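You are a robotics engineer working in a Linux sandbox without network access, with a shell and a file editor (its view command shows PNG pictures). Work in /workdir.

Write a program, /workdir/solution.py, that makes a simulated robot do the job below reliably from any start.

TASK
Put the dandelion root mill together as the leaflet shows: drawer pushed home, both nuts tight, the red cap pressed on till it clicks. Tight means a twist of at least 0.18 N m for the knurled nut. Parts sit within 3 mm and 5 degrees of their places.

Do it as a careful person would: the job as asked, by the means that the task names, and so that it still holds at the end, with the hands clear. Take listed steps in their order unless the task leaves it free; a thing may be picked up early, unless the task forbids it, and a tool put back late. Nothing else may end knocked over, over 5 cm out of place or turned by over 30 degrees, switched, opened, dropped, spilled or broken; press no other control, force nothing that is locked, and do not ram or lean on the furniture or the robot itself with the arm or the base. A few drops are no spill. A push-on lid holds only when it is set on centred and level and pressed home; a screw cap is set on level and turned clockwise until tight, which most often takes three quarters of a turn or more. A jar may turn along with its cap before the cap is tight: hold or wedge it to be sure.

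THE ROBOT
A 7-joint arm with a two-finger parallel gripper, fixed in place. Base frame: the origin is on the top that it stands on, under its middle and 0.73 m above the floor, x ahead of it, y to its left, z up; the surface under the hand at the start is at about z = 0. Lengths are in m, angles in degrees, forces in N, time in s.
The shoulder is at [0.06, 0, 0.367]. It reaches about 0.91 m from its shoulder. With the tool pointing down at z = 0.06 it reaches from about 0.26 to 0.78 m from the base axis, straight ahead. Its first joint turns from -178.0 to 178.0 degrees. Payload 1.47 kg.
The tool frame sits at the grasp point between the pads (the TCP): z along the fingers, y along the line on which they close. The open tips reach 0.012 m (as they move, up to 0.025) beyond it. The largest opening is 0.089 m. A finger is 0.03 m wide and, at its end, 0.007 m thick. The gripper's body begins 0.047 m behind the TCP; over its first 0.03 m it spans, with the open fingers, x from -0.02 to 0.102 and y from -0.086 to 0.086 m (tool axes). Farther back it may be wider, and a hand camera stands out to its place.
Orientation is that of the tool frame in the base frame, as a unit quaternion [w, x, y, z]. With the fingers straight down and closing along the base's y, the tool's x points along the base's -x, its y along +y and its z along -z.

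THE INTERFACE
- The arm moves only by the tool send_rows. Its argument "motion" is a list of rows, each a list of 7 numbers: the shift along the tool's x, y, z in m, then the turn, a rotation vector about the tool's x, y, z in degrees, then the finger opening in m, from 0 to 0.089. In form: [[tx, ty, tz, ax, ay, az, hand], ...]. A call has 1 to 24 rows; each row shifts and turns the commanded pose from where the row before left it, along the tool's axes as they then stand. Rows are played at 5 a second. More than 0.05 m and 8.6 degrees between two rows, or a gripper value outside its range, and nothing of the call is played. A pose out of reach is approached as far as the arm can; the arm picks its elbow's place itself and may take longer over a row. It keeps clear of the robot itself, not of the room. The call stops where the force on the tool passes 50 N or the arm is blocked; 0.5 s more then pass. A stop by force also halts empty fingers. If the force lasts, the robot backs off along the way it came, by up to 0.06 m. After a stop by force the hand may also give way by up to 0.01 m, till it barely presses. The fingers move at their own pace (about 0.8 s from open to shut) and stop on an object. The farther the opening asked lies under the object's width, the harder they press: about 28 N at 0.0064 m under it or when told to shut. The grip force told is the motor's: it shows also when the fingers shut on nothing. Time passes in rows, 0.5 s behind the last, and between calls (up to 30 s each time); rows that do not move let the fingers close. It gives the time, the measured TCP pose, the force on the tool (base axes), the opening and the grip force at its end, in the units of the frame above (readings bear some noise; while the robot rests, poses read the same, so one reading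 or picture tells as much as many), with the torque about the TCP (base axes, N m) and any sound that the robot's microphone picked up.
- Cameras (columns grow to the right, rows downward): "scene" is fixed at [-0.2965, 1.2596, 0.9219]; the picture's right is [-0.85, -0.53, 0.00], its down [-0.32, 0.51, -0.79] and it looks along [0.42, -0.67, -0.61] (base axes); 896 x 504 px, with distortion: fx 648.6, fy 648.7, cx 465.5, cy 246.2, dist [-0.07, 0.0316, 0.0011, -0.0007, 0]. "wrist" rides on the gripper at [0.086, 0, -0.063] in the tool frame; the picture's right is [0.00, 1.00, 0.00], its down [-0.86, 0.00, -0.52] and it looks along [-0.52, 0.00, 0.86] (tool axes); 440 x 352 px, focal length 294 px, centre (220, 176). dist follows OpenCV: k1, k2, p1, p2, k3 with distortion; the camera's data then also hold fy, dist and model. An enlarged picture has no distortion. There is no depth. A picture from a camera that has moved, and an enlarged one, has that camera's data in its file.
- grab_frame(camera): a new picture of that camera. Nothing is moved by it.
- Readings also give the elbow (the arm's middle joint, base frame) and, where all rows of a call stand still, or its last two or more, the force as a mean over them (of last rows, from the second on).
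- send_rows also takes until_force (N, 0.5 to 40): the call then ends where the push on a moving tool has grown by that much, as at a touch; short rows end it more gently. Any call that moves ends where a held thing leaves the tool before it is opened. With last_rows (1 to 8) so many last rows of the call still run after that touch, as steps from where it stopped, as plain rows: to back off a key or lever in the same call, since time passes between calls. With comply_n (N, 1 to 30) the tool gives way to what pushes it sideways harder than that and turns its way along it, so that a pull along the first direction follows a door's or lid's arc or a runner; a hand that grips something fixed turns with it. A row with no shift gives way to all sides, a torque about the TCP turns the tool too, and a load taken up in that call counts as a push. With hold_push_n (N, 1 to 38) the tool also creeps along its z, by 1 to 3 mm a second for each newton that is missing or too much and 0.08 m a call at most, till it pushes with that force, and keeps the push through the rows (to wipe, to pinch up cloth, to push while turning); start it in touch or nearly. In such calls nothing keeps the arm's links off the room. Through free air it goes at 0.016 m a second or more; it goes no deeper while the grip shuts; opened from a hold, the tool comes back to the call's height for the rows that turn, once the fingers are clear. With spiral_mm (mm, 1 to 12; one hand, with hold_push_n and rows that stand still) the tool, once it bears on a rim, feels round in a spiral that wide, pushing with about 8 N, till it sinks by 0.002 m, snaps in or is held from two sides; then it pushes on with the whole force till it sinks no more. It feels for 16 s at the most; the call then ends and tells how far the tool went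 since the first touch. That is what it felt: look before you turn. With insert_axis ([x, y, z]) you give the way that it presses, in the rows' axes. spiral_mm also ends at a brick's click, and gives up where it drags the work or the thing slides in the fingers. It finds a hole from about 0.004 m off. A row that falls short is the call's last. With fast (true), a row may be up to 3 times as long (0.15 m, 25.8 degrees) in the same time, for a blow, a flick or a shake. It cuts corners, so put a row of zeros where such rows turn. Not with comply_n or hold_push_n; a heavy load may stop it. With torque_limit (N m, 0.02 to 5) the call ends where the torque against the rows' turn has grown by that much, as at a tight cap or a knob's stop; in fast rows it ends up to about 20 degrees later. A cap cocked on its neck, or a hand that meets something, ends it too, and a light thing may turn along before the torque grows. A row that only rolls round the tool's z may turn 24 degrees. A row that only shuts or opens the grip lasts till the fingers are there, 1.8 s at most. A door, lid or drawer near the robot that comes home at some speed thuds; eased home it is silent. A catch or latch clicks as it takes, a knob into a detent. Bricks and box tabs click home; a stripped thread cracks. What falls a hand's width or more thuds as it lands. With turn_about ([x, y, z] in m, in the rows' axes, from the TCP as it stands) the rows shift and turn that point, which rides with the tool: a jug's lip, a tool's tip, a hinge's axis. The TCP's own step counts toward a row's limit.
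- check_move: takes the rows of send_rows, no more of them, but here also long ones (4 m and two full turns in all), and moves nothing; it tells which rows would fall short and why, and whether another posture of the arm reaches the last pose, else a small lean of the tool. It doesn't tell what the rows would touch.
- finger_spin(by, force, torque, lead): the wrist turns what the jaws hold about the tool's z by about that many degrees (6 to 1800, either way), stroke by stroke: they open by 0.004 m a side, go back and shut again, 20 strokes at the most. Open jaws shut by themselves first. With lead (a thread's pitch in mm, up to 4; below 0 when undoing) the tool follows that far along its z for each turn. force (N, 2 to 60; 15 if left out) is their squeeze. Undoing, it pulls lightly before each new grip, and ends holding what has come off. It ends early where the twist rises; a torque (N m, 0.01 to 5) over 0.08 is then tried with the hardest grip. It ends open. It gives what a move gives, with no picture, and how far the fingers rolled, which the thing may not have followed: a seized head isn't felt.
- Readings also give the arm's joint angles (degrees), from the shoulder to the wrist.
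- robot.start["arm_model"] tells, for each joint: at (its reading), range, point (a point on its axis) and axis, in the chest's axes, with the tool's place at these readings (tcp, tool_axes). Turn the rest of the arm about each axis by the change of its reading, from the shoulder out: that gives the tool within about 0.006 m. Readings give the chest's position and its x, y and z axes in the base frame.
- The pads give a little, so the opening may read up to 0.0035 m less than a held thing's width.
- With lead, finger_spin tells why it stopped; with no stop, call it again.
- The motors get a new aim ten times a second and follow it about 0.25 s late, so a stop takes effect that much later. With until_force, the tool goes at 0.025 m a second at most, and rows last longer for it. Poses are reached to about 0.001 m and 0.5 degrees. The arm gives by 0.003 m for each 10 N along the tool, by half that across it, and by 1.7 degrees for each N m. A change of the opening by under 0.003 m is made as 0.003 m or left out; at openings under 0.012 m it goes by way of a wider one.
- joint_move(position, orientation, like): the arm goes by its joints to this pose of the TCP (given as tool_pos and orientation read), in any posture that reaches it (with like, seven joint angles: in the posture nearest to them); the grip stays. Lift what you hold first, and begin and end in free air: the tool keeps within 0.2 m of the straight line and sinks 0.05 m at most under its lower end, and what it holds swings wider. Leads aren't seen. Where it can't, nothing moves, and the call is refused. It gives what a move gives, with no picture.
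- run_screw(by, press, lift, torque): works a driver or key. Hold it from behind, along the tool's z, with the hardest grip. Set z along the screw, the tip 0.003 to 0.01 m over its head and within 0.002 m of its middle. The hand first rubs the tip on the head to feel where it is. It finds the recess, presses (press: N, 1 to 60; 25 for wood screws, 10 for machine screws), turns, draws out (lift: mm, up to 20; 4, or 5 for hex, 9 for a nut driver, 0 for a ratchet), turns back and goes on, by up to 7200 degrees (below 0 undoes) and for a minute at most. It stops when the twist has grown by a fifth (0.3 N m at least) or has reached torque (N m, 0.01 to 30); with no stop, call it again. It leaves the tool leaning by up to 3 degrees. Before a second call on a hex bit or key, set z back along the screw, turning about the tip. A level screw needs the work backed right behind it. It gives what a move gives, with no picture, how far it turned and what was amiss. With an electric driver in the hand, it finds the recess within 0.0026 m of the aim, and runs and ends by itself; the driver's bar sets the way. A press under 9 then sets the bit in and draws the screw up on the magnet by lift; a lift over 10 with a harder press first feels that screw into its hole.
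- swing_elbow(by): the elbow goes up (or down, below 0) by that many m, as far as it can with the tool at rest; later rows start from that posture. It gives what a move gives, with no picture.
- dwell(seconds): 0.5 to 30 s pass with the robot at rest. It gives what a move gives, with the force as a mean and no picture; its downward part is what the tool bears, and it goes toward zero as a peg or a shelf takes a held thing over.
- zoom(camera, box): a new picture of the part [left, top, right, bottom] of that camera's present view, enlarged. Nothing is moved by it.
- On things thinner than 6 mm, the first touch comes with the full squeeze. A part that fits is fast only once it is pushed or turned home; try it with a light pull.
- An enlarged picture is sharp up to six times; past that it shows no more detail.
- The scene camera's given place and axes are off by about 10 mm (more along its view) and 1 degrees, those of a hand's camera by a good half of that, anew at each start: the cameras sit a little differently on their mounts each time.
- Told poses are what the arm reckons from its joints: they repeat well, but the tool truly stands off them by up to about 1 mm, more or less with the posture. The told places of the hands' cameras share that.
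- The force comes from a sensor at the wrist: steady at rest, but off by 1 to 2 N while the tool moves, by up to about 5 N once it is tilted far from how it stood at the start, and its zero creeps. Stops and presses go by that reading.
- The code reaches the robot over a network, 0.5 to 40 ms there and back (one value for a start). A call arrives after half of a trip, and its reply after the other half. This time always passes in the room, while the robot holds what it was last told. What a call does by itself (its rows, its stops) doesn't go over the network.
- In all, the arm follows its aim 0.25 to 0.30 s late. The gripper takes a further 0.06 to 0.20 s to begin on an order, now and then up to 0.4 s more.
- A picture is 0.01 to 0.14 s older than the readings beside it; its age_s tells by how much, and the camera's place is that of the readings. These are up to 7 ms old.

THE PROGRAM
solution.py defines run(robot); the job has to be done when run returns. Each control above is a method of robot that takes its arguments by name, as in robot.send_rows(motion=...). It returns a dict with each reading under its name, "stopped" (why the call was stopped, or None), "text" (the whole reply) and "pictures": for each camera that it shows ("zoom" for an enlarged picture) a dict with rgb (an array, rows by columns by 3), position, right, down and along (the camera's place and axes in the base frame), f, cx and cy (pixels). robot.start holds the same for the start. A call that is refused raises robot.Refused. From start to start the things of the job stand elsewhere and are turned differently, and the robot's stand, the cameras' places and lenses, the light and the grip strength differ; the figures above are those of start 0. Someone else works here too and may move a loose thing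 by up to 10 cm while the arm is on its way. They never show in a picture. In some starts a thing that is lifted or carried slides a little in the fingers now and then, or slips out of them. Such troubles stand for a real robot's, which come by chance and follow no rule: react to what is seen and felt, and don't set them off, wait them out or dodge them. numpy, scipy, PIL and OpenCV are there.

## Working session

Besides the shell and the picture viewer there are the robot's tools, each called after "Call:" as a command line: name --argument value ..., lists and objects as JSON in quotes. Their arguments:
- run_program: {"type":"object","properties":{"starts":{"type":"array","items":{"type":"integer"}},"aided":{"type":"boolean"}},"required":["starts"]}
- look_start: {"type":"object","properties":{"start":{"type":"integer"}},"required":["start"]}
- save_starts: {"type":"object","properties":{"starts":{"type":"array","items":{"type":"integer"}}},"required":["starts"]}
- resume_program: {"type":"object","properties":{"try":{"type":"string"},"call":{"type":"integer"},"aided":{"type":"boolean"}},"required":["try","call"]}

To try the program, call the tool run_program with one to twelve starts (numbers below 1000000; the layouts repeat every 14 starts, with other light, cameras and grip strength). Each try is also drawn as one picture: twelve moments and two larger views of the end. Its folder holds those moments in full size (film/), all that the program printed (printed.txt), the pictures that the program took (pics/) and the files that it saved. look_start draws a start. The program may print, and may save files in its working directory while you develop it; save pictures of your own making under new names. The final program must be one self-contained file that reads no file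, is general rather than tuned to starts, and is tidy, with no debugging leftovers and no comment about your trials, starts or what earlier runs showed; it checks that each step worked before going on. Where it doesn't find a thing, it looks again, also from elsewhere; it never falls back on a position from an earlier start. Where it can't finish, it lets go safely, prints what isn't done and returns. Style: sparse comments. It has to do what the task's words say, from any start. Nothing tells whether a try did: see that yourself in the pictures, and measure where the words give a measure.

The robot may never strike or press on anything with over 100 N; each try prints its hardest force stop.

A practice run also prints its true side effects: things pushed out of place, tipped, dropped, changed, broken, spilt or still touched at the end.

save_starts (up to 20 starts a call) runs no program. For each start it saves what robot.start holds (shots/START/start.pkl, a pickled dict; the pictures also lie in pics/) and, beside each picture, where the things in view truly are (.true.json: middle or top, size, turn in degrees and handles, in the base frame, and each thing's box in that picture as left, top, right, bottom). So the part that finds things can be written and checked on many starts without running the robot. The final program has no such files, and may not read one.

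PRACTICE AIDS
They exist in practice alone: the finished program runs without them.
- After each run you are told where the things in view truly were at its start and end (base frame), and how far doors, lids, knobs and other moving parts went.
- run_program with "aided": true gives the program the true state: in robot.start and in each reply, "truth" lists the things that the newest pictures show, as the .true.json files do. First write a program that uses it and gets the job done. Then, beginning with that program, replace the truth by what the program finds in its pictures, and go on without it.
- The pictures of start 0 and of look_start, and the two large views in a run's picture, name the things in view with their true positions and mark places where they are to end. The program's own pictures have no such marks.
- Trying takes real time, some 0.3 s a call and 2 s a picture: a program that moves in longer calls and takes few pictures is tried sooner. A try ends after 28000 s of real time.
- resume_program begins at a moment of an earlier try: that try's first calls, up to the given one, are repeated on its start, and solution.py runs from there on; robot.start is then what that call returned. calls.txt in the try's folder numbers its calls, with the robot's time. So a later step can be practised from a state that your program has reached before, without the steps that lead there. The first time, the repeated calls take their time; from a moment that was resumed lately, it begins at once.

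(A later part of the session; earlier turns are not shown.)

View /workdir/tmp/m.png

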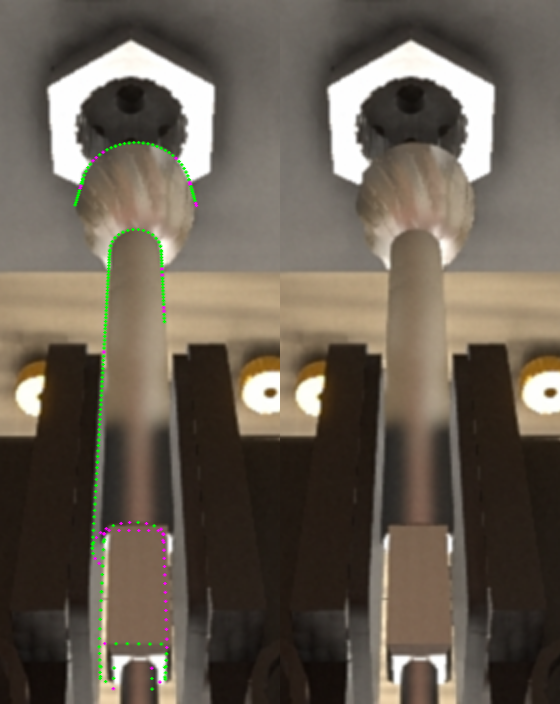

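```bash
cd /workdir && ls && wc -l src/*.py tmp/log.py && cat build.sh && cat src/a_geom.py src/b_models.py
```

```text
__pycache__
build.sh
dev.py
devlib.py
mont.py
pics
py
runs
shots
show.py
solution.py
src
start0
tmp
  221 src/a_geom.py
  142 src/b_models.py
  300 src/c_vision.py
  131 src/d_arm.py
  201 src/e_bench.py
  161 src/f_hands.py
  193 src/g_mill.py
   78 tmp/log.py
 1427 total
#!/bin/bash
# ./build.sh [extra files appended]
cd /workdir; cat src/*.py "$@" > solution.py; python3 -m py_compile solution.py && wc -l solution.py
"""Puts the dandelion root mill together in the order of its leaflet.

Every thing is found by fitting a solid model to the edges in the cameras' pictures.
Lengths are in mm, angles in degrees, forces in N; poses are 4 x 4 matrices in the base frame.
"""
from functools import lru_cache

import cv2
import numpy as np
from scipy.spatial.transform import Rotation

# ---------------------------------------------------------------- geometry

UP = np.array([0.0, 0.0, 1.0])


def rotation(vector):
    return Rotation.from_rotvec(np.asarray(vector, float), degrees=True).as_matrix()


def rotvec(matrix):
    return Rotation.from_matrix(matrix[:3, :3]).as_rotvec(degrees=True)


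def frame(position=(0, 0, 0), turn=(0, 0, 0)):
    pose = np.eye(4)
    pose[:3, :3] = turn if np.ndim(turn) == 2 else rotation(turn)
    pose[:3, 3] = position
    return pose


def at(x=0.0, y=0.0, z=0.0, yaw=0.0):
    return frame((x, y, z), (0, 0, yaw))


def inverse(pose):
    return frame(-pose[:3, :3].T @ pose[:3, 3], pose[:3, :3].T)


def apply(pose, points):
    return np.asarray(points, float) @ pose[:3, :3].T + pose[:3, 3]


def shifted(pose, by):
    return frame(by) @ pose


def raised(pose, by):
    return shifted(pose, (0, 0, by))


def unit(vector):
    vector = np.asarray(vector, float)
    return vector / (np.linalg.norm(vector, axis=-1, keepdims=True) + 1e-12)


def wrap(angle, period=360.0):
    return (angle + period / 2) % period - period / 2


def azimuth(vector):
    return float(np.degrees(np.arctan2(vector[1], vector[0])))


def heading(angle):
    return np.array([np.cos(np.radians(angle)), np.sin(np.radians(angle)), 0.0])


def yaw_of(pose):
    return azimuth(pose[:3, 0])


def lean_of(pose):
    return float(np.degrees(np.arccos(np.clip(pose[2, 2], -1, 1))))


def upright(pose, z=0.0):
    return at(*pose[:2, 3], z, yaw_of(pose))


def apart(a, b):
    return float(np.linalg.norm(a[:3, 3] - b[:3, 3]))


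def tool_down(position, side, pitch=0.0):
    """Fingers down with the camera toward the azimuth `side`; a positive pitch turns them away from it."""
    return at(*position, side) @ frame(turn=(180, 0, 0)) @ frame(turn=(0, -pitch, 0))


# ---------------------------------------------------------------- solids

class Prism:
    """A convex polygon, counter-clockwise, drawn out from z0 to z1."""

    def __init__(self, corners, z0, z1, pose=None, rims=(0, 1)):
        self.corners, self.z, self.rims = np.array(corners, float), (z0, z1), rims
        self.pose = np.eye(4) if pose is None else pose
        self.back = inverse(self.pose)
        self.sides = np.roll(self.corners, -1, 0) - self.corners
        self.normals = unit(self.sides)[:, ::-1] * (1, -1)
        self.offsets = (self.normals * self.corners).sum(1)

    def distance(self, points):
        p = apply(self.back, points)
        across = (p[..., :2] @ self.normals.T - self.offsets).max(-1)
        return np.maximum(across, np.maximum(self.z[0] - p[..., 2], p[..., 2] - self.z[1]))

    def edges(self, eye, step):
        lines = [((*c, self.z[k]), (*(c + s), self.z[k])) for k in self.rims for c, s in zip(self.corners, self.sides)]
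        if eye is not None and len(self.rims) == 2:
            lines += [((*c, self.z[0]), (*c, self.z[1])) for c in self.corners]
        return sample_lines(lines, step, self.pose)


class Round:
    """A cylinder or cone frustum about z."""

    def __init__(self, radius, z0, z1, pose=None, rims=(0, 1), top_radius=None, flanks=True):
        self.r = (radius, radius if top_radius is None else top_radius)
        self.z, self.rims, self.flanks = (z0, z1), rims, flanks
        self.pose = np.eye(4) if pose is None else pose
        self.back = inverse(self.pose)

    def distance(self, points):
        p = apply(self.back, points)
        across = np.hypot(p[..., 0], p[..., 1]) - np.interp(p[..., 2], self.z, self.r)
        return np.maximum(across, np.maximum(self.z[0] - p[..., 2], p[..., 2] - self.z[1]))

    def edges(self, eye, step):
        lines = []
        for k in self.rims:
            count = max(10, int(2 * np.pi * self.r[k] / step))
            half = np.pi / count
            a = np.arange(count + 1) * 2 * half
            ring = np.c_[np.cos(a), np.sin(a)] * self.r[k] / np.cos(half)
            lines += [((*p, self.z[k]), (*q, self.z[k])) for p, q in zip(ring, ring[1:])]
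        if eye is not None and self.flanks:
            e = apply(self.back, eye)
            slope = (self.r[1] - self.r[0]) / (self.z[1] - self.z[0])
            grazing = (self.r[0] + slope * (e[2] - self.z[0])) / max(np.hypot(e[0], e[1]), 1e-6)
            for sign in (-1, 1) if abs(grazing) < 0.9 else ():
                d = heading(azimuth(e) + sign * np.degrees(np.arccos(grazing)))
                lines.append((d * self.r[0] + UP * self.z[0], d * self.r[1] + UP * self.z[1]))
        return sample_lines(lines, step, self.pose)


def sample_lines(lines, step, pose):
    if not lines:
        return np.zeros((0, 3)), np.zeros((0, 3))
    start, end = np.array(lines, float).transpose(1, 0, 2)
    counts = np.maximum(1, (np.linalg.norm(end - start, axis=1) / step - 0.2).astype(int))
    which = np.repeat(np.arange(len(lines)), counts)
    share = (np.arange(len(which)) - (np.cumsum(counts) - counts)[which] + 0.5) / counts[which]
    points = start[which] + (end - start)[which] * share[:, None]
    return apply(pose, points), unit(end - start)[which] @ pose[:3, :3].T


def box(x0, x1, y0, y1, z0, z1, **options):
    return Prism([(x0, y0), (x1, y0), (x1, y1), (x0, y1)], z0, z1, **options)


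def square(width, z0, z1, **options):
    return box(-width / 2, width / 2, -width / 2, width / 2, z0, z1, **options)


def hexagon(flats, z0, z1, **options):
    return Prism([heading(30 + 60 * k)[:2] * flats / np.sqrt(3) for k in range(6)], z0, z1, **options)


class Model:
    """Solids less holes, with the spacing at which its edges are sampled."""

    def __init__(self, solids, holes=(), step=2.0):
        self.solids, self.holes, self.step = list(solids), list(holes), step
        self.cloud = np.vstack([s.edges(np.array([1e4, 0, 1e4]), 2.5 * step)[0] for s in self.solids])
        self.middle = (self.cloud.min(0) + self.cloud.max(0)) / 2
        self.radius = np.linalg.norm(self.cloud - self.middle, axis=1).max()

    def distance(self, points):
        d = np.min([s.distance(points) for s in self.solids], 0)
        for hole in self.holes:
            d = np.maximum(d, -hole.distance(points))
        return d

    def blocks(self, points, eye):
        """Tells which of the points this model hides from the eye."""
        rays = unit(eye - points)
        nearest = ((self.middle - points) * rays).sum(1)
        depth = np.maximum(0.8, nearest - self.radius)
        end = np.minimum(np.linalg.norm(eye - points, axis=1), nearest + self.radius)
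        passing = np.linalg.norm(points + rays * nearest[:, None] - self.middle, axis=1)
        live, hidden = np.flatnonzero((passing < self.radius) & (depth < end)), np.zeros(len(points), bool)
        while len(live):
            d = self.distance(points[live] + rays[live] * depth[live, None])
            hidden[live] = d < -0.1
            depth[live] += np.maximum(d * 0.9, 0.8)
            live = live[~hidden[live] & (depth[live] < end[live])]
        return hidden

    def edges(self, eye=None):
        """Points and tangents of the edges, only the visible ones where an eye is given."""
        found = [s.edges(eye, self.step) for s in self.solids] + [h.edges(None, self.step) for h in self.holes]
        points, tangents = (np.vstack(v) for v in zip(*found))
        keep = self.distance(points) > -0.1
        for hole in self.holes:
            keep &= hole.distance(points) > -0.1
        points, tangents = points[keep], tangents[keep]
        if eye is None:
            return points, tangents
        seen = ~self.blocks(points, eye)
        return points[seen], tangents[seen]


def clearance(a, pose_a, b, pose_b):
    """A lower bound of the distance between two models, below zero where they overlap."""
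    between = inverse(pose_b) @ pose_a
    rough = np.linalg.norm(apply(between, a.middle) - b.middle) - a.radius - b.radius
    if rough > 40:
        return rough
    return min(b.distance(apply(between, a.cloud)).min(), a.distance(apply(inverse(between), b.cloud)).min())


# ---------------------------------------------------------------- the things

STUD_X, STUD_TOP, DECK, SOCKET, FOOT = 47.0, 149.5, 82.0, 74.0, 9.7
FORWARD = frame(turn=(90, 0, 0))
ON_EDGE = frame(turn=np.array([[0.0, 0, 1], [1, 0, 0], [0, 1, 0]]))


def bore(radius, z0, z1, **options):
    return Round(radius, z0 - 0.01, z1 + 0.01, **options)


def ring_of(radius, z, count=12):
    return [heading(360 * k / count) * radius + UP * z for k in range(count)]


class Kind:
    """One sort of thing. Its frame stands on the bench, z up.

    period: the yaw after which it looks the same, 0 if round. levels: heights of the edges seen from above.
    paint: a colour and points that show it. grips: those that it is fitted with. spare_grips: those that only move it.
    mistakes: yaws at which its outline looks nearly the same.
    """

    def __init__(self, name, model, period, levels, paint=None, grips=(), spare_grips=(), mistakes=(0,)):
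        self.name, self.model, self.period, self.paint = name, model, period, paint
        self.grips, self.spare_grips, self.mistakes = list(grips), list(spare_grips), mistakes
        points, tangents = model.edges(np.array([0.0, 0.0, 1e5]))
        flat = np.abs(tangents[:, 2]) < 0.1
        chosen = [flat & (np.abs(points[:, 2] - z) < 0.3) for z in levels]
        self.outline = [(z, points[c], tangents[c]) for z, c in zip(levels, chosen)]
        self.height = model.cloud[:, 2].max()


class Grip:
    """Where the finger tips go, the width between them, and the camera's possible sides (None: any)."""

    def __init__(self, point, width, sides=None):
        self.point, self.width = np.array(point, float), width
        self.sides = range(0, 360, 15) if sides is None else sides


def mill_model(wood):
    """The wooden parts have rounded edges, so close fits leave their rims out."""
    return Model([box(-60, 60, -52, 57, 62, DECK), box(-79.5, 79.5, -84.5, 64.5, 0, FOOT, rims=wood)]
                 + [box(*sorted((k * 43, k * 58)), -50, 55, FOOT, 62, rims=wood) for k in (-1, 1)]
                 + [Round(2.85, DECK, STUD_TOP, at(k * STUD_X), rims=(1,)) for k in (-1, 1)]
                 + [Round(4, FOOT, 12, at(x, y), rims=(1,), flanks=False) for x in (-70, 70) for y in (-70, 55)],
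                 [hexagon(40.6, SOCKET, DECK + 0.01), bore(4, 62, SOCKET, rims=(1,))]
                 + [bore(1.75, 62, SOCKET, pose=frame(p), rims=(1,)) for p in ring_of(13.5, 0, 8)], 2.5)


MILL = Kind("mill", mill_model((0, 1)), 360, (FOOT, 12, DECK))
IRONWORK = mill_model(())

DRAWER = Kind("drawer", Model(
    [box(-42, 42, 0, 90, 0, 41), box(-50, 50, -7.5, 0, 0, 47.5),
     Round(4.5, 7.5, 17, at(z=25) @ FORWARD), Round(8.25, 17, 26, at(z=25) @ FORWARD)],
    [box(-37, 37, 4.5, 85, 4.5, 41.01)], 2.5),
    360, (41, 47.5), ("brown", [(x, y, 41) for x in (-25, 0, 25) for y in (20, 45, 70)]),
    [Grip((x, -1.5, 33), 12, (0, 180)) for x in (20, -20)],
    [Grip((0, 87.5, 20), 5, (0, 180))] + [Grip((x, y, 20), 5, (90, 270)) for x in (-39.5, 39.5) for y in (45, 25, 65)],
    (0, 90, 180, 270))

BURR = Kind("ring burr", Model([hexagon(40, 0, 21)], [bore(14.3, 0, 21)], 1.5),
            60, (21,), ("pale", ring_of(17, 21)), [Grip((0, 0, 10.5), 40, range(30, 390, 60))],
            [Grip((0, 0, 3), 40, range(30, 390, 60))])

SPINDLE = Kind("spindle", Model(
    [Round(3.7, 0, 8, rims=(), flanks=False), Round(12.3, 8, 21, top_radius=11.8, rims=(0,)),
     Round(11.8, 21, 32, top_radius=5.2, rims=()), Round(5, 32, 97.5), square(7.05, 97.5, 112.2),
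     Round(2, 112.2, 120, rims=()), Round(2, 120, 121, top_radius=1.2, rims=(1,))], step=1.0),
    90, (), None, [Grip((0, 0, 78), 10, range(0, 360, 90))])

HOLDER = Kind("spindle holder", Model(
    [square(60, 0, 20), Round(12.3, 20, 33, top_radius=11.8, rims=(0,)), Round(11.8, 33, 44, top_radius=5.2, rims=()),
     Round(5, 44, 109.5), square(7.05, 109.5, 124.2), Round(2, 124.2, 133, rims=(1,))], step=2.0),
    90, (20,), ("pine", ring_of(22, 20)))

EMPTY_HOLDER = Model([square(60, 0, 20)])

HOPPER = Kind("hopper", Model([Round(27.2, 0, 20, rims=(0,)), Round(27.2, 20, 46, top_radius=29.85, rims=(1,))],
                              [bore(24.35, 0, 20, rims=(0,)), bore(24.35, 20, 46, top_radius=26.93, rims=(1,))]),
              0, (46,), ("red", ring_of(28.4, 46)), [Grip((0, 0, 35), 59.5)], [Grip((0, 0, 24), 59.5)])

BRIDGE = Kind("bridge", Model([box(-60, 60, -11, 11, 0, 8), Round(10.5, 8, 20)],
                              [bore(5.25, 0, 20)] + [bore(3.65, 0, 8, pose=at(k * STUD_X)) for k in (-1, 1)], 1.5),
              180, (8, 20), ("iron", [(x, y, 8) for x in (-55, -35, -22, 22, 35, 55) for y in (-6, 6)]),
              [Grip((0, 0, 2), 22, (0, 180))], [Grip((0, 0, 10), 21)])

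NUT = Kind("nut", Model([Round(12.25, 0, 15)], [bore(3.3, 0, 15)], 1.0),
           0, (15,), ("brass", ring_of(8, 15)), [Grip((0, 0, 5), 25.5)], [Grip((0, 0, 2), 25.5)])

COLLAR = Kind("collar", Model([Round(10, 0, 16)], [bore(5.35, 0, 16)], 1.0),
              0, (16,), ("pale", ring_of(7.7, 16)), [Grip((0, 0, 4), 20)])

CRANK = Kind("crank", Model(
    [square(22, 0, 12), box(11, 88, -7, 7, 0, 5), Round(7, 5, 16, at(78), rims=()), Round(12, 16, 30, at(78))],
    [square(7.4, -0.01, 12.01)], 1.5),
    360, (5, 12, 30), ("iron", [(x, 0, 5) for x in range(15, 60, 6)]),
    [Grip((0, 0, 2), 22, (0, 180))], [Grip((35, 0, 1.5), 14, (0, 180)), Grip((0, 0, 6.5), 22, (90, 270))], (0, 180))

CAP = Kind("cap", Model([Round(9, 0, 17)], step=1.0), 0, (17,), ("red", ring_of(5, 17)), [Grip((0, 0, 3), 18)])

DRAWER_WAY = Model([box(-56, 56, -182, -80, 0, 60)], step=3)
LEAFLET = Model([Prism([(0, 0), (5, 0), (149, 262), (145, 265)], -210, 210, ON_EDGE)], step=6)
BEHIND_LEAFLET = Model([Prism([(0, 0), (195, 0), (155, 267), (143, 267)], -212, 212, ON_EDGE)], step=8)
WALL = Model([box(-1200, 1200, 200, 300, 0, 900)], step=60)
STAND = Model([box(-137, 138, -117, 218, 66, 102), Round(65, 0, 430, at(60)), Round(36, 102, 1100, at(-100, 180))], step=4)


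def tip_depth(gap):
    """How far the finger tips reach beyond the TCP: the fingers hang on a parallel linkage."""
    return float(np.sqrt(55 ** 2 - (gap / 2 - 8.9) ** 2) - 30)


def finger_boxes(gap, boxes):
    return [box(-half, half, *sorted((k * (gap / 2 + y0), k * (gap / 2 + y1))), tip_depth(gap) - z0, tip_depth(gap) - z1)
            for k in (-1, 1) for half, y0, y1, z0, z1 in boxes]


FINGER = [(15, 0, 7, 38, 0), (9, 7, 13, 38, 10), (16, 3, 19, 54, 38), (12, 17, 35, 72, 52)]


@lru_cache(None)
def pads(gap):
    return Model(finger_boxes(gap, FINGER[:1]), step=1.5)


@lru_cache(None)
def finger_screen(gap):
    return Model(finger_boxes(gap, [(x + 1, y0 - 0.6, y1 + 1, z0 + 1, z1 - 1) for x, y0, y1, z0, z1 in FINGER]), step=4)


@lru_cache(None)
def hand(gap):
    wide = max(52, gap / 2 + 42)
    body = [box(-20, 20, -52, 52, -95, -47), box(-12, 12, -wide, wide, -95, -50), box(-38, 38, -52, 52, -155, -85),
            box(-58, -20, -23, 23, -135, -85), box(68, 110, -22, 22, -105, -52), box(35, 80, -12, 12, -150, -85),
            Round(56, -300, -155)]
    return Model(finger_boxes(gap, FINGER) + body, step=3)
```

```bash
cd /workdir && cat src/c_vision.py
```

```text
# ---------------------------------------------------------------- pictures

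class View:
    """A picture and its camera. `mount` is the camera's true pose relative to its told one."""

    def __init__(self, picture, mount=None, screens=()):
        rgb = np.asarray(picture["rgb"], np.float32)
        self.f, self.centre = picture["f"], np.array([picture["cx"], picture["cy"]])
        if picture.get("dist") is not None:
            lens = np.array([[self.f, 0, self.centre[0]], [0, picture["fy"], self.centre[1]], [0, 0, 1]])
            ideal = np.array([[self.f, 0, self.centre[0]], [0, self.f, self.centre[1]], [0, 0, 1]])
            rgb = cv2.undistort(rgb, lens, np.array(picture["dist"], float), None, ideal)
        self.picture, self.image = picture, cv2.GaussianBlur(rgb, (0, 0), 0.6) + 20
        self.size = np.array(rgb.shape[1::-1])
        axes = np.array([picture["right"], picture["down"], picture["along"]]).T
        self.told = frame(np.array(picture["position"]) * 1000, Rotation.from_matrix(axes).as_matrix())
        self.mount = np.eye(4) if mount is None else mount
        self.screens = list(screens)

    @property
    def pose(self):
        return self.told @ self.mount

    @property
    def eye(self):
        return self.pose[:3, 3]

    def project(self, points, pose=None):
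        local = apply(inverse(self.pose if pose is None else pose), points)
        return local[..., :2] / np.maximum(local[..., 2:], 1.0) * self.f + self.centre - 0.5

    def holds(self, pixels, margin=2):
        return ((pixels >= margin) & (pixels <= self.size - 1 - margin)).all(-1)

    def shows(self, points, others=()):
        seen = self.holds(self.project(points))
        for model, pose in [*self.screens, *others]:
            if seen.any():
                back = inverse(pose)
                seen[seen] = ~model.blocks(apply(back, points[seen]), apply(back, self.eye))
        return seen

    def sample(self, pixels):
        maps = np.ascontiguousarray(pixels, np.float32).reshape(len(pixels), -1, 2)
        values = cv2.remap(self.image, maps, None, cv2.INTER_LINEAR, borderMode=cv2.BORDER_REPLICATE)
        return values.reshape(*pixels.shape[:-1], 3)


class Trace:
    """The visible edges of one model in one view, and where the picture has edges near them."""

    def __init__(self, view, model, pose, others=()):
        self.view = view
        points, tangents = model.edges(apply(inverse(pose), view.eye))
        seen = view.shows(apply(pose, points), others)
        self.points, self.tangents, self.share = points[seen], tangents[seen], seen.mean()

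    def match(self, pose, reach):
        view, world = self.view, apply(pose, self.points)
        pixels = view.project(world)
        along = unit(view.project(apply(pose, self.points + 0.1 * self.tangents)) - pixels)
        self.normals = along[:, ::-1] * (1, -1)
        self.grain = np.linalg.norm(world - view.eye, axis=1).mean() / view.f
        self.reach = max(reach, 2 * self.grain)
        span = np.ceil(self.reach / self.grain) + 2
        steps = np.arange(-span, span + 0.1, 0.5)
        lines = pixels[:, None] + steps[None, :, None] * self.normals[:, None]
        strips = [view.sample(lines + k * along[:, None]) for k in (-1.5, 0, 1.5)]
        profile = np.mean(strips, 0)
        across = np.linalg.norm(profile[:, 2:] - profile[:, :-2], axis=2)
        lengthwise = np.linalg.norm(strips[2] - strips[0], axis=2)[:, 2:-2] / 3
        before, here, after = across[:, :-2], across[:, 1:-1], across[:, 2:]
        contrast = here / profile[:, 2:-2].mean(2)
        peak = (here >= before) & (here > after) & (contrast > 0.015) & (here > 2 * lengthwise)
        peak &= view.holds(lines[:, 2:-2], 1)
        offsets = steps[2:-2] + 0.25 * (before - after) / np.minimum(before - 2 * here + after, -1e-6)
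        merit = peak * contrast / (contrast + 0.08) * np.exp(-(offsets * self.grain / self.reach) ** 2)
        best = (np.arange(len(pixels)), merit.argmax(1))
        self.strength = peak[best] * contrast[best] / (contrast[best] + 0.05)
        self.targets = pixels + np.where(peak[best], offsets[best], 0)[:, None] * self.normals

    def errors(self, pose, camera=None):
        pixels = self.view.project(apply(pose, self.points), camera)
        return ((pixels - self.targets) * self.normals).sum(1) * self.grain

    def agrees(self, pose):
        return (self.strength > 0.3) & (np.abs(self.errors(pose)) < max(0.8 * self.grain, 0.35))


def solve(residuals, traces, x, spreads):
    """One robust Gauss-Newton round from x; `spreads` tells how far each unknown is likely to lie from zero."""
    weights = np.concatenate([t.strength * 20 / (len(t.points) + 40) / (0.05 + 0.2 * t.grain) ** 2 for t in traces])
    widths = np.concatenate([np.full(len(t.points), 0.6 * t.reach) for t in traces])
    base, prior = residuals(x), 1 / np.square(spreads)
    jacobian = np.array([residuals(x + 0.01 * d) - base for d in np.eye(len(x))]).T / 0.01
    step = np.zeros(len(x))
    for _ in range(8):
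        w = weights / (1 + ((base + jacobian @ step) / widths) ** 2) ** 2
        step = -np.linalg.solve(jacobian.T @ (jacobian * w[:, None]) + np.diag(prior), jacobian.T @ (w * base) + prior * x)
    return x + step


def agreement(traces, pose):
    return float(np.concatenate([t.agrees(pose) for t in traces]).mean())


FIXED = 1e-4
FLAT = (30, 30, 0.7, FIXED, FIXED, 20)


def fit(model, pose, views, reach=4.0, spreads=FLAT, others=(), about=None):
    """Moves a model onto the pictures' edges; gives its pose and the share of its edges that were met.

    `spreads` holds its freedom to shift and to turn, in the frame `about` (its own by default).
    """
    about = pose if about is None else about
    local = inverse(about) @ pose

    def moved(d):
        return about @ frame(d[:3], d[3:]) @ local

    x, traces = np.zeros(6), []
    for k, r in enumerate([reach, reach] + [r for r in (12, 8, 5, 3, 2, 1.2, 0.8, 0.6) if r < reach]):
        if k % 3 == 0:
            traces = [t for t in (Trace(v, model, moved(x), others) for v in views) if len(t.points) > 8]
        if not traces:
            return pose, 0.0
        for t in traces:
            t.match(moved(x), r)
        x = solve(lambda d: np.concatenate([t.errors(moved(d)) for t in traces]), traces, x, spreads)
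    return moved(x), agreement(traces, moved(x))


def fit_mount(mill, sightings, mount):
    """Fits the mill and the hand camera's mounting together; `mount` is changed in place.

    sightings: views, each with the mill's pose as fitted to it alone.
    """
    x, spreads = np.zeros(12), (30, 30, 1, FIXED, FIXED, 20, 8, 8, 20, 1, 1, 1)
    for reach in (1.5, 1.5, 1.2, 0.8, 0.6):
        traces = [Trace(view, IRONWORK, pose) for view, pose in sightings]
        for t, (_, pose) in zip(traces, sightings):
            t.match(pose, reach)

        def residuals(d):
            return np.concatenate([t.errors(mill @ frame(d[:3], d[3:6]), t.view.told @ frame(d[6:9], d[9:])) for t in traces])

        for width in (50, 10, 3, reach):
            for t in traces:
                t.reach = width
            x = solve(residuals, traces, x, spreads)
        mount[:] = frame(x[6:9], x[9:])
        sightings = [(view, mill @ frame(x[:3], x[3:6])) for view, _ in sightings]
    return sightings[0][1], agreement(traces, sightings[0][1])


# ---------------------------------------------------------------- searching

CELL = 1.5


def likeness(colour, rgb, bench):
    """How well colours suit a named one, from 0 to 1. They are judged against the bench's, whatever the light."""
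    c = np.log(rgb / bench)
    light, red, yellow = c.mean(-1), c[..., 0] - c[..., 1], c[..., 1] - c[..., 2]
    margin = {
        "red": lambda: np.minimum((red - 0.12) / 0.04, (0.1 - yellow) / 0.04),
        "brown": lambda: np.minimum((-0.2 - light) / 0.08, (red - 0.01) / 0.02),
        "pine": lambda: np.minimum((red + yellow - 0.03) / 0.03, (light + 0.45) / 0.08),
        "iron": lambda: np.minimum((-0.06 - red - yellow) / 0.03, (0.2 - light) / 0.08),
        "pale": lambda: np.minimum((-0.03 - red - yellow) / 0.03, (light + 0.05) / 0.1),
        "brass": lambda: np.maximum((yellow - 0.17) / 0.05, (light - 0.35) / 0.08),
    }[colour]()
    return 1 / (1 + np.exp(-np.clip(margin, -20, 20)))


class Plan:
    """A view laid flat at any height, over a square of the bench."""

    def __init__(self, view, middle, half):
        self.view, self.layers = view, {}
        ticks = np.arange(-half, half + CELL, CELL)
        grid = np.stack(np.meshgrid(middle[0] + ticks, middle[1] + ticks), -1)
        inside = view.holds(view.project(np.dstack([grid, np.full(grid.shape[:2], 30.0)])), -10)
        rows, columns = np.flatnonzero(inside.any(1)), np.flatnonzero(inside.any(0))
        self.grid = grid[rows[0]:rows[-1] + 1, columns[0]:columns[-1] + 1] if inside.sum() > 100 else None

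    def layer(self, z, skip):
        """The colours, and the edges' directions as doubled angles, at every skip-th cell."""
        if (z, skip) not in self.layers:
            pixels = self.view.project(np.dstack([self.grid, np.full(self.grid.shape[:2], float(z))]))
            rgb = self.view.sample(pixels)
            smooth = cv2.GaussianBlur(np.log(rgb), (0, 0), 0.6)
            gx, gy = (cv2.Sobel(smooth, cv2.CV_32F, *d, scale=1 / 8) for d in ((1, 0), (0, 1)))
            field = np.dstack([(gy * gy - gx * gx).sum(2), -2 * (gx * gy).sum(2)])
            field *= (self.view.holds(pixels) / ((gx * gx + gy * gy).sum(2) + 0.06 ** 2))[..., None]
            field = cv2.GaussianBlur(field.astype(np.float32), (0, 0), 0.3 + 0.4 * skip)
            self.layers[z, skip] = rgb[::skip, ::skip], field[::skip, ::skip]
        return self.layers[z, skip]


def correlate(image, points, values, skip):
    cells = np.round(points[:, :2] / (CELL * skip)).astype(int)
    half = np.abs(cells).max()
    kernel = np.zeros((2 * half + 1,) * 2, np.float32)
    np.add.at(kernel, (cells[:, 1] + half, cells[:, 0] + half), values)
    return cv2.filter2D(np.asarray(image, np.float32), -1, kernel, borderType=cv2.BORDER_CONSTANT)


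def search(kind, plan, bench=None, count=3, yaws=None, floor=0.0):
    """The poses where a kind's outline and colour match a plan best."""
    if plan.grid is None:
        return []
    skip = 2 if kind.model.radius > 45 else 1
    grid, middle = plan.grid[::skip, ::skip], kind.model.middle * (1, 1, 0)
    if yaws is None:
        yaws = np.arange(0, kind.period, 5 * (3 - skip)) if kind.period else [0]
    total = sum(len(points) for _, points, _ in kind.outline)
    if kind.paint:
        spots = np.array(kind.paint[1], float) - middle
        painted = likeness(kind.paint[0], plan.layer(floor + spots[0, 2], skip)[0], bench)
    best, best_yaw = np.zeros(grid.shape[:2]), np.zeros(grid.shape[:2])
    for yaw in yaws:
        score = 0
        for z, points, tangents in kind.outline:
            field, turned = plan.layer(floor + z, skip)[1], apply(at(yaw=yaw), points - middle)
            doubled = 2 * (np.arctan2(tangents[:, 1], tangents[:, 0]) + np.radians(yaw))
            score += correlate(field[..., 0], turned, np.cos(doubled) / total, skip)
            score += correlate(field[..., 1], turned, np.sin(doubled) / total, skip)
        if kind.paint:
            score *= correlate(painted, apply(at(yaw=yaw), spots), 1 / len(spots), skip)
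        best_yaw[score > best] = yaw
        best = np.maximum(best, score)
    poses = []
    while len(poses) < count and best.max() > 0.06:
        cell = np.unravel_index(best.argmax(), best.shape)
        poses.append(at(*grid[cell], floor, best_yaw[cell]) @ frame(-middle))
        best[np.linalg.norm(grid - grid[cell], axis=2) < 0.6 * kind.model.radius + 6] = 0
    return poses


def rate(kind, pose, view, bench, others):
    """Fits a guess in one view; gives its merit and pose. The merit is None where the view shows too little of it."""
    if Trace(view, kind.model, pose, others).share < 0.6:
        return None, pose
    pose, share = fit(kind.model, pose, [view], 3, FLAT, others)
    spots = apply(pose, kind.paint[1])
    spots = spots[view.shows(spots, others)]
    painted = likeness(kind.paint[0], view.sample(view.project(spots)), bench).mean() if len(spots) else 0.5
    return float(share * (0.4 + 0.6 * painted)), pose


def sightings_of(kind, plans, bench, others):
    """The places where a kind may stand, best first, each with its mean merit in the views that show it."""
    found, middle = [], np.mean(kind.paint[1], 0)
    turns = [frame(middle, (0, 0, yaw)) @ frame(-middle) for yaw in kind.mistakes]
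    for plan in plans:
        for guess in [g @ turn for g in search(kind, plan, bench) for turn in turns]:
            if any(apart(guess, pose) < 6 and merit > 0.55 for merit, pose in found):
                continue
            if any(clearance(kind.model, raised(guess, 1), *other) < -4 for other in others):
                continue
            merit, guess = rate(kind, guess, plan.view, bench, others)
            if merit and merit > 0.3:
                rated = [rate(kind, guess, p.view, bench, others)[0] for p in plans if p is not plan]
                found.append((float(np.mean([merit] + [m for m in rated if m is not None])), guess))
    return sorted(found, key=lambda f: -f[0])


LOOSE = (30, 30, 10, 1.5, 1.5, 20)


def find_mill(view, middle, half, yaws=None):
    """The best fit of the mill in one view, with its share of met edges. The camera's told height may be far off."""
    plan = Plan(view, middle, half)
    guesses = [pose for floor in (-20, 0, 20) for pose in search(MILL, plan, None, 1 if yaws else 2, yaws, floor)]
    fits = [fit(MILL.model, pose @ at(yaw=yaw), [view], 6, LOOSE) for pose in guesses for yaw in (0, 90, 180, 270)]
    return max(fits, key=lambda f: f[1], default=(None, 0.0))


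def find_leaflet(view, near):
    """The leaning white board: where the inside of its border is brightest against the outside."""
    slant = unit([0, 145, 265])
    border = [((x, h), (0, k)) for x in np.linspace(-180, 180, 7) for h, k in ((0, -1), (302, 1))]
    border += [((k * 210, h), (k, 0)) for h in np.linspace(30, 270, 6) for k in (-1, 1)]
    bands = np.array([[(x + 14 * s * dx) * np.array([1, 0, 0]) + (h + 14 * s * dh) * slant for (x, h), (dx, dh) in border]
                      for s in (-1, 1)])
    pale = np.log(cv2.dilate(view.image.min(2), np.ones((3, 3))))
    ticks = np.arange(-450, 451, 12)
    places = np.array([near + (x, y, 0) for x in ticks for y in ticks if np.hypot(x, y) < 450])
    best = (0.0, None)
    for yaw in range(0, 360, 4):
        pixels = view.project(places[:, None, None] + apply(at(yaw=yaw), bands))
        columns, rows = np.clip(pixels, 0, view.size - 1).astype(int).transpose(3, 0, 1, 2)
        steps = np.minimum(pale[rows, columns][:, 0] - pale[rows, columns][:, 1], 0.35) * view.holds(pixels).all(1)
        k = steps.mean(1).argmax()
        best = max(best, (steps[k].mean(), at(*places[k], yaw)), key=lambda b: b[0])
    return fit(LEAFLET, best[1], [view], 15, (30, 30, FIXED, FIXED, FIXED, 10))[0] if best[0] > 0.15 else None
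```

```bash
cd /workdir && cat src/d_arm.py src/e_bench.py
```

```text
# ---------------------------------------------------------------- the arm

OPEN = 89.0


class Kinematics:
    """The arm's chain, solved with the elbow up."""

    def __init__(self, start):
        model = start["arm_model"]
        chest = frame(np.array(start["chest position"]) * 1000)
        self.zero = np.array(model["at"])
        self.points = apply(chest, np.array(model["point"]) * 1000)
        self.axes = unit(model["axis"])
        self.tool = chest @ frame(np.array(model["tcp"]) * 1000, Rotation.from_matrix(np.array(model["tool_axes"]).T).as_matrix())
        self.hub = self.points[0] * (1, 1, 0)

    def forward(self, joints):
        pose, points, axes = np.eye(4), [], []
        turns = Rotation.from_rotvec(self.axes * (joints - self.zero)[:, None], degrees=True).as_matrix()
        for point, axis, turn in zip(self.points, self.axes, turns):
            points.append(apply(pose, point))
            axes.append(pose[:3, :3] @ axis)
            pose = pose @ frame(point - turn @ point, turn)
        return pose @ self.tool, np.array(points), np.array(axes)

    def bearing(self, point):
        return azimuth(point - self.hub)

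    def roll(self, pose):
        """About what the last joint reads at this pose."""
        return wrap(self.bearing(pose[:3, 3]) - azimuth(np.cross(UP, pose[:3, 1])))

    def solve(self, pose):
        """Joint angles for a pose, or None where they would lie near a limit."""
        joints = np.array([self.bearing(pose[:3, 3]), 20.0, 0, 105, 0, 55, self.roll(pose)])
        free = [0, 1, 3, 4, 5, 6]
        for _ in range(25):
            tool, points, axes = self.forward(joints)
            error = np.r_[pose[:3, 3] - tool[:3, 3], np.radians(rotvec(pose @ inverse(tool))) * 300]
            if np.abs(error).max() < 0.5:
                usable = 36 < joints[3] < 175 and -80 < joints[5] < 150 and abs(joints[6]) < 150
                return joints if usable and joints[1] < 110 and abs(joints[4]) < 80 else None
            jacobian = np.c_[np.cross(axes, tool[:3, 3] - points), axes * 300][free].T
            step = np.degrees(np.linalg.solve(jacobian.T @ jacobian + 30 * np.eye(6), jacobian.T @ error))
            joints[free] += step * min(1.0, 25 / np.abs(step).max())
        return None


class Arm:
    """Turns poses in the base frame into the robot's rows and keeps its last readings."""

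    def __init__(self, robot):
        self.robot = robot
        self.chain = Kinematics(robot.start)
        self.opening = OPEN
        self.read(robot.start)
        self.aim = self.pose

    def read(self, reply):
        w, x, y, z = reply["orientation"]
        self.pose = frame(np.array(reply["tool_pos"]) * 1000, Rotation.from_quat([x, y, z, w]).as_matrix())
        self.force, self.torque = np.array(reply["ft_force"]), np.array(reply["ft_torque"])
        self.gap, self.grip = reply["finger_gap"] * 1000, reply["finger_force"]
        self.joints = np.array(reply["joint angles"])
        self.stopped, self.text = reply["stopped"], reply["text"]

    def follow(self, poses, step=40.0, turn=8.0, **options):
        """Goes through the poses in straight lines; tells whether it got to the end without a stop."""
        rows, last = [], self.aim
        for pose in poses:
            way, swing = pose[:3, 3] - last[:3, 3], rotvec(inverse(last) @ pose)
            count = int(np.ceil(max(np.linalg.norm(way) / step, np.linalg.norm(swing) / turn, 1e-6)))
            for k in range(count):
                axes = last[:3, :3] @ rotation(swing * k / count)
                rows.append([*(way @ axes / count / 1000), *(swing / count)])
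            last = pose
        for k in range(0, len(rows), 24):
            self.send(rows[k:k + 24], **options)
            if self.stopped:
                return False
        arrived = apart(self.pose, last) < 5 and np.linalg.norm(rotvec(inverse(last) @ self.pose)) < 3
        self.aim = last if arrived else self.pose
        return arrived

    def send(self, rows, **options):
        motion = [[float(v) for v in (*row, self.opening / 1000)] for row in rows]
        self.read(self.robot.send_rows(motion=motion, **options))
        if self.stopped or "hold_push_n" in options or "comply_n" in options:
            self.aim = self.pose

    def move(self, pose, **options):
        return self.follow([pose], **options)

    def dwell(self):
        self.read(self.robot.dwell(seconds=0.5))

    def rest(self):
        """Lets the arm settle in free air; later moves count from where it then stands."""
        self.dwell()
        self.aim = self.pose

    def lift_elbow(self):
        if abs(self.joints[2]) > 20:
            self.read(self.robot.swing_elbow(by=0.3))

    def fingers(self, opening):
        self.opening = float(np.clip(opening, 0, OPEN))
        self.send([[0] * 6])

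    def swing(self, pose):
        """Goes to a pose in free air by the joints, into the elbow-up posture."""
        x, y, z, w = Rotation.from_matrix(pose[:3, :3]).as_quat()
        self.read(self.robot.joint_move(position=[float(v) for v in pose[:3, 3] / 1000],
                                        orientation=[float(v) for v in (w, x, y, z)],
                                        like=[float(v) for v in self.chain.solve(pose)]))
        self.aim = self.pose

    def arc(self, start, end):
        """Poses from start to end round the arm's foot, such that the last joint stays in its range."""
        ends = []
        for pose in (start, end):
            out = pose[:3, 3] - self.chain.hub
            bearing, roll = self.chain.bearing(pose[:3, 3]), self.chain.roll(pose)
            lean = rotvec(inverse(tool_down(pose[:3, 3], bearing - roll)) @ pose)
            ends.append(np.r_[np.hypot(out[0], out[1]), out[2], bearing, roll, lean])
        turned = abs((ends[1] - ends[0])[2] - (ends[1] - ends[0])[3])
        count = int(max(apart(start, end) / 36, turned / 7, np.linalg.norm((ends[1] - ends[0])[4:]) / 7)) + 1
        return [tool_down(self.chain.hub + heading(v[2]) * v[0] + UP * v[1], v[2] - v[3]) @ frame(turn=v[4:])
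                for v in np.linspace(*ends, count + 1)[1:]]


# ---------------------------------------------------------------- seeing and moving about the bench

class Trouble(Exception):
    """A step went wrong in a way that another try may mend."""


class Thing:
    """One thing on the bench. One that stands in a holder, its `base`, is found by that and goes where it goes."""

    def __init__(self, kind):
        self.kind, self.model = kind, kind.model
        self.place, self.base, self.rider = None, self, None
        self.fitted, self.misses = False, 0

    @property
    def pose(self):
        if self.base is self:
            return self.place
        return None if self.base.pose is None else raised(self.base.pose, 12)

    @pose.setter
    def pose(self, pose):
        self.place = pose

    @property
    def middle(self):
        return apply(self.pose, self.model.middle)

    def leave_base(self):
        if self.base is not self:
            self.place, self.base.rider, self.base.model = self.pose, None, EMPTY_HOLDER
            self.base = self


class Bench:
    """What is known of the bench, and how the hand looks at it and gets about it."""

    def __init__(self, robot):
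        self.robot, self.arm = robot, Arm(robot)
        self.mount = np.eye(4)
        self.sensor = View(robot.start["pictures"]["wrist"], self.mount)
        self.lens = inverse(self.arm.pose) @ self.sensor.told
        self.fixtures = [(STAND, np.eye(4))]
        self.mill = Thing(MILL)
        self.things = [self.mill]
        self.held, self.hold, self.width = None, None, 0.0
        self.colour = None

    def bodies(self, but=()):
        """The models and poses of all things whose place is known."""
        return [(t.model, t.pose) for t in self.things if t.pose is not None and t not in but]

    def picture(self, model=None, pose=None, margin=0.0):
        """A picture from the hand's camera, enlarged about what shows of a model where one is given."""
        screens = [(finger_screen(round(self.arm.gap)), self.arm.pose)]
        self.sensor.told, self.sensor.screens = self.arm.pose @ self.lens, screens
        points = [] if model is None else apply(pose, model.cloud)[self.sensor.shows(apply(pose, model.cloud))]
        if len(points) < 5:
            return View(self.robot.grab_frame(camera="wrist")["pictures"]["wrist"], self.mount, screens)
        pixels, size = self.sensor.project(points), self.sensor.size
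        span = np.ptp(pixels, axis=0) + 2 * margin * self.sensor.f / np.linalg.norm(points.mean(0) - self.sensor.eye)
        half = size / 2 * np.clip((span / size).max(), 1 / 6, 0.99)
        centre = np.clip((pixels.min(0) + pixels.max(0)) / 2, half, size - half)
        window = [float(v) for v in (*(centre - half), *(centre + half))]
        return View(self.robot.zoom(camera="wrist", box=window)["pictures"]["zoom"], self.mount, screens)

    def room(self, tool, gap, but=(), hold=None):
        """The least distance from the hand, and from what it holds, to anything above the bench."""
        moving = [(hand(round(gap)), tool)]
        if hold is not None:
            moving.append((hold[0].model, tool @ hold[1]))
            but = [*but, hold[0]]
        return min(clearance(*m, *o) for m in moving for o in self.fixtures + self.bodies(but))

    def travel(self, goal):
        """Goes up, across and down to a pose, low over everything in between."""
        arm, gap = self.arm, max(self.arm.gap, self.arm.opening)
        hold = None if self.held is None else (self.held, self.hold)
        lowest = hand(round(gap)).cloud if hold is None else np.vstack([hand(round(gap)).cloud, apply(self.hold, self.held.model.cloud)])
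        tall = [t.pose[:2, 3] for t in self.things if t.kind is SPINDLE and t.pose is not None and not t.fitted and t is not self.held]
        path, lifts = [arm.aim] + arm.arc(arm.aim, goal), []
        for pose in path:
            floor = 150 if hold is None or any(np.linalg.norm(pose[:2, 3] - p) < 190 for p in tall) else 60
            lift = max(0.0, floor - apply(pose, lowest)[:, 2].min())
            while lift < 330 and self.room(raised(pose, lift), gap, hold=hold) < 14:
                lift += 15
            lifts.append(lift)
        heights = [pose[2, 3] + lift for pose, lift in zip(path, lifts)]
        path = [raised(pose, max(heights[max(0, k - 1):k + 2]) - pose[2, 3]) for k, pose in enumerate(path)]
        if not arm.follow(path + [goal]):
            raise Trouble(f"the arm didn't get where it was sent ({arm.stopped})")
        arm.lift_elbow()
        arm.rest()

    def viewpoints(self, point, distances, pitches, sides=range(0, 360, 15)):
        """Free, reachable tool poses with the point in the middle of the picture; the handiest come first."""
        bearing, roll = self.arm.chain.bearing(point), self.arm.chain.roll(self.arm.aim)
        sides = sorted(sides, key=lambda side: abs(wrap(bearing - side) - roll))
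        for distance in distances:
            for pitch in pitches:
                for side in sides:
                    tool = tool_down((0, 0, 0), side, pitch)
                    tool = shifted(tool, point - apply(tool @ self.lens, (0, 0, distance)))
                    if self.arm.chain.solve(tool) is not None and self.room(tool, self.arm.opening) > 25:
                        yield tool

    def look_at(self, point, distances, pitches, sides=range(0, 360, 15)):
        """Takes the camera to face a point; tells whether there was a way to."""
        tool = next(self.viewpoints(np.asarray(point, float), distances, pitches, sides), None)
        if tool is not None:
            self.travel(tool)
        return tool is not None

    def straighten(self):
        """Brings the elbow back up where it has wandered to one side."""
        arm = self.arm
        if abs(arm.joints[2]) > 25:
            out = arm.aim[:3, 3] - arm.chain.hub
            bearing, roll = azimuth(out), np.clip(arm.joints[6], -120, 120)
            high = tool_down(arm.chain.hub + heading(bearing) * np.clip(np.hypot(*out[:2]), 330, 480) + UP * 340, bearing - roll)
            if arm.aim[2, 3] < 300:
                arm.follow([raised(arm.aim, 200 - min(200, arm.aim[2, 3])), frame(high[:3, 3], arm.aim[:3, :3])])
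            arm.swing(high)

    def sight_mill(self):
        """The mill and the leaflet as the fixed camera shows them; the arm moves aside if it hides them."""
        for bearing in (None, 0, 70, -70):
            if bearing is not None:
                self.arm.swing(tool_down(self.arm.chain.hub + heading(bearing) * 300 + UP * 420, bearing))
            scene = View(self.robot.grab_frame(camera="scene")["pictures"]["scene"])
            mill, share = find_mill(scene, (350, 0), 650)
            leaflet = find_leaflet(scene, mill[:3, 3]) if share > 0.55 else None
            if leaflet is not None:
                return upright(mill), upright(leaflet)
        raise Trouble("the mill's base and its leaflet weren't found")

    def locate_mill(self):
        """Measures the mill from several sides, and so learns how the hand's camera sits on its mount."""
        self.mill.pose, leaflet = self.sight_mill()
        offset = inverse(self.mill.pose) @ leaflet
        self.place_leaflet(leaflet)
        self.straighten()
        top, yaws = apply(self.mill.pose, (0, 0, 70)), [yaw_of(self.mill.pose) + k for k in (-3, 0, 3)]
        bearing, way = self.arm.chain.bearing(top), np.sign(self.arm.joints[6])
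        looks = [(115, 270, -25), (60, 230, 15), (0, 300, -20), (-50, 230, 15), (-110, 260, -10),
                 (-80, 300, 0), (-20, 260, 0), (30, 300, -10), (90, 260, 0)]
        sightings = []
        for roll, distance, pitch in looks:
            if len(sightings) < 5 and self.look_at(top, (distance, 330, 400), (pitch, 0),
                                                   [bearing - way * roll + k for k in (0, -15, 15)]):
                view = self.picture()
                pose, share = find_mill(view, top, 150, yaws)
                if share > 0.6 and abs(wrap(yaw_of(pose) - yaws[1])) < 8:
                    sightings.append((view, pose))
        if len(sightings) < 3:
            raise Trouble("the mill's base couldn't be measured")
        self.mill.pose, _ = fit_mount(upright(sightings[0][1]), sightings, self.mount)
        self.place_leaflet(upright(self.mill.pose @ offset))

    def place_leaflet(self, pose):
        self.leaflet = pose
        self.fixtures[1:] = [(BEHIND_LEAFLET, pose), (WALL, pose)]

    def plans(self, spots, distances):
        """Pictures of the bench from above these places."""
        plans = []
        for spot in spots:
            if self.look_at(spot, distances, (-25, -15, 0, 15)):
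                view = self.picture()
                plans.append(Plan(view, view.eye, 420))
        if self.colour is None and plans:
            self.colour = np.median([np.median(p.view.image[:250], (0, 1)) for p in plans], 0)
        return plans

    def spot(self, things, plans, least):
        """Gives each of these things the best place that the pictures show for it; returns those not found."""
        for thing in things:
            thing.pose = None
        for thing in things:
            found = sightings_of(thing.kind, plans, self.colour, self.fixtures + self.bodies())
            if found and found[0][0] > least:
                thing.pose = found[0][1]
        return [thing for thing in things if thing.pose is None]

    def find(self, things, near=None):
        """Looks for things, first round a place where one is given, then over the bench and beyond."""
        self.arm.fingers(0)
        rounds = [] if near is None else [([near], (330, 380)), ([near + heading(a) * 130 for a in (0, 120, 240)], (330, 380))]
        for spots in ([(-230, -150), (-230, 90), (30, 40), (30, -190), (290, -120)],
                      [(330, -260), (120, -330), (-130, -300), (-380, -60), (-360, 140), (-80, 170), (260, 20), (440, -80)]):
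            rounds.append((apply(self.mill.pose, [(*spot, 0) for spot in spots]), (430, 380, 480)))
        plans = []
        for spots, distances in rounds:
            plans += self.plans(spots, distances)
            things = self.spot(things, plans, 0.52)
            if not things:
                return
        things = self.spot(things, plans, 0.38)
        if things:
            raise Trouble(f"the {things[0].kind.name} wasn't found")
```

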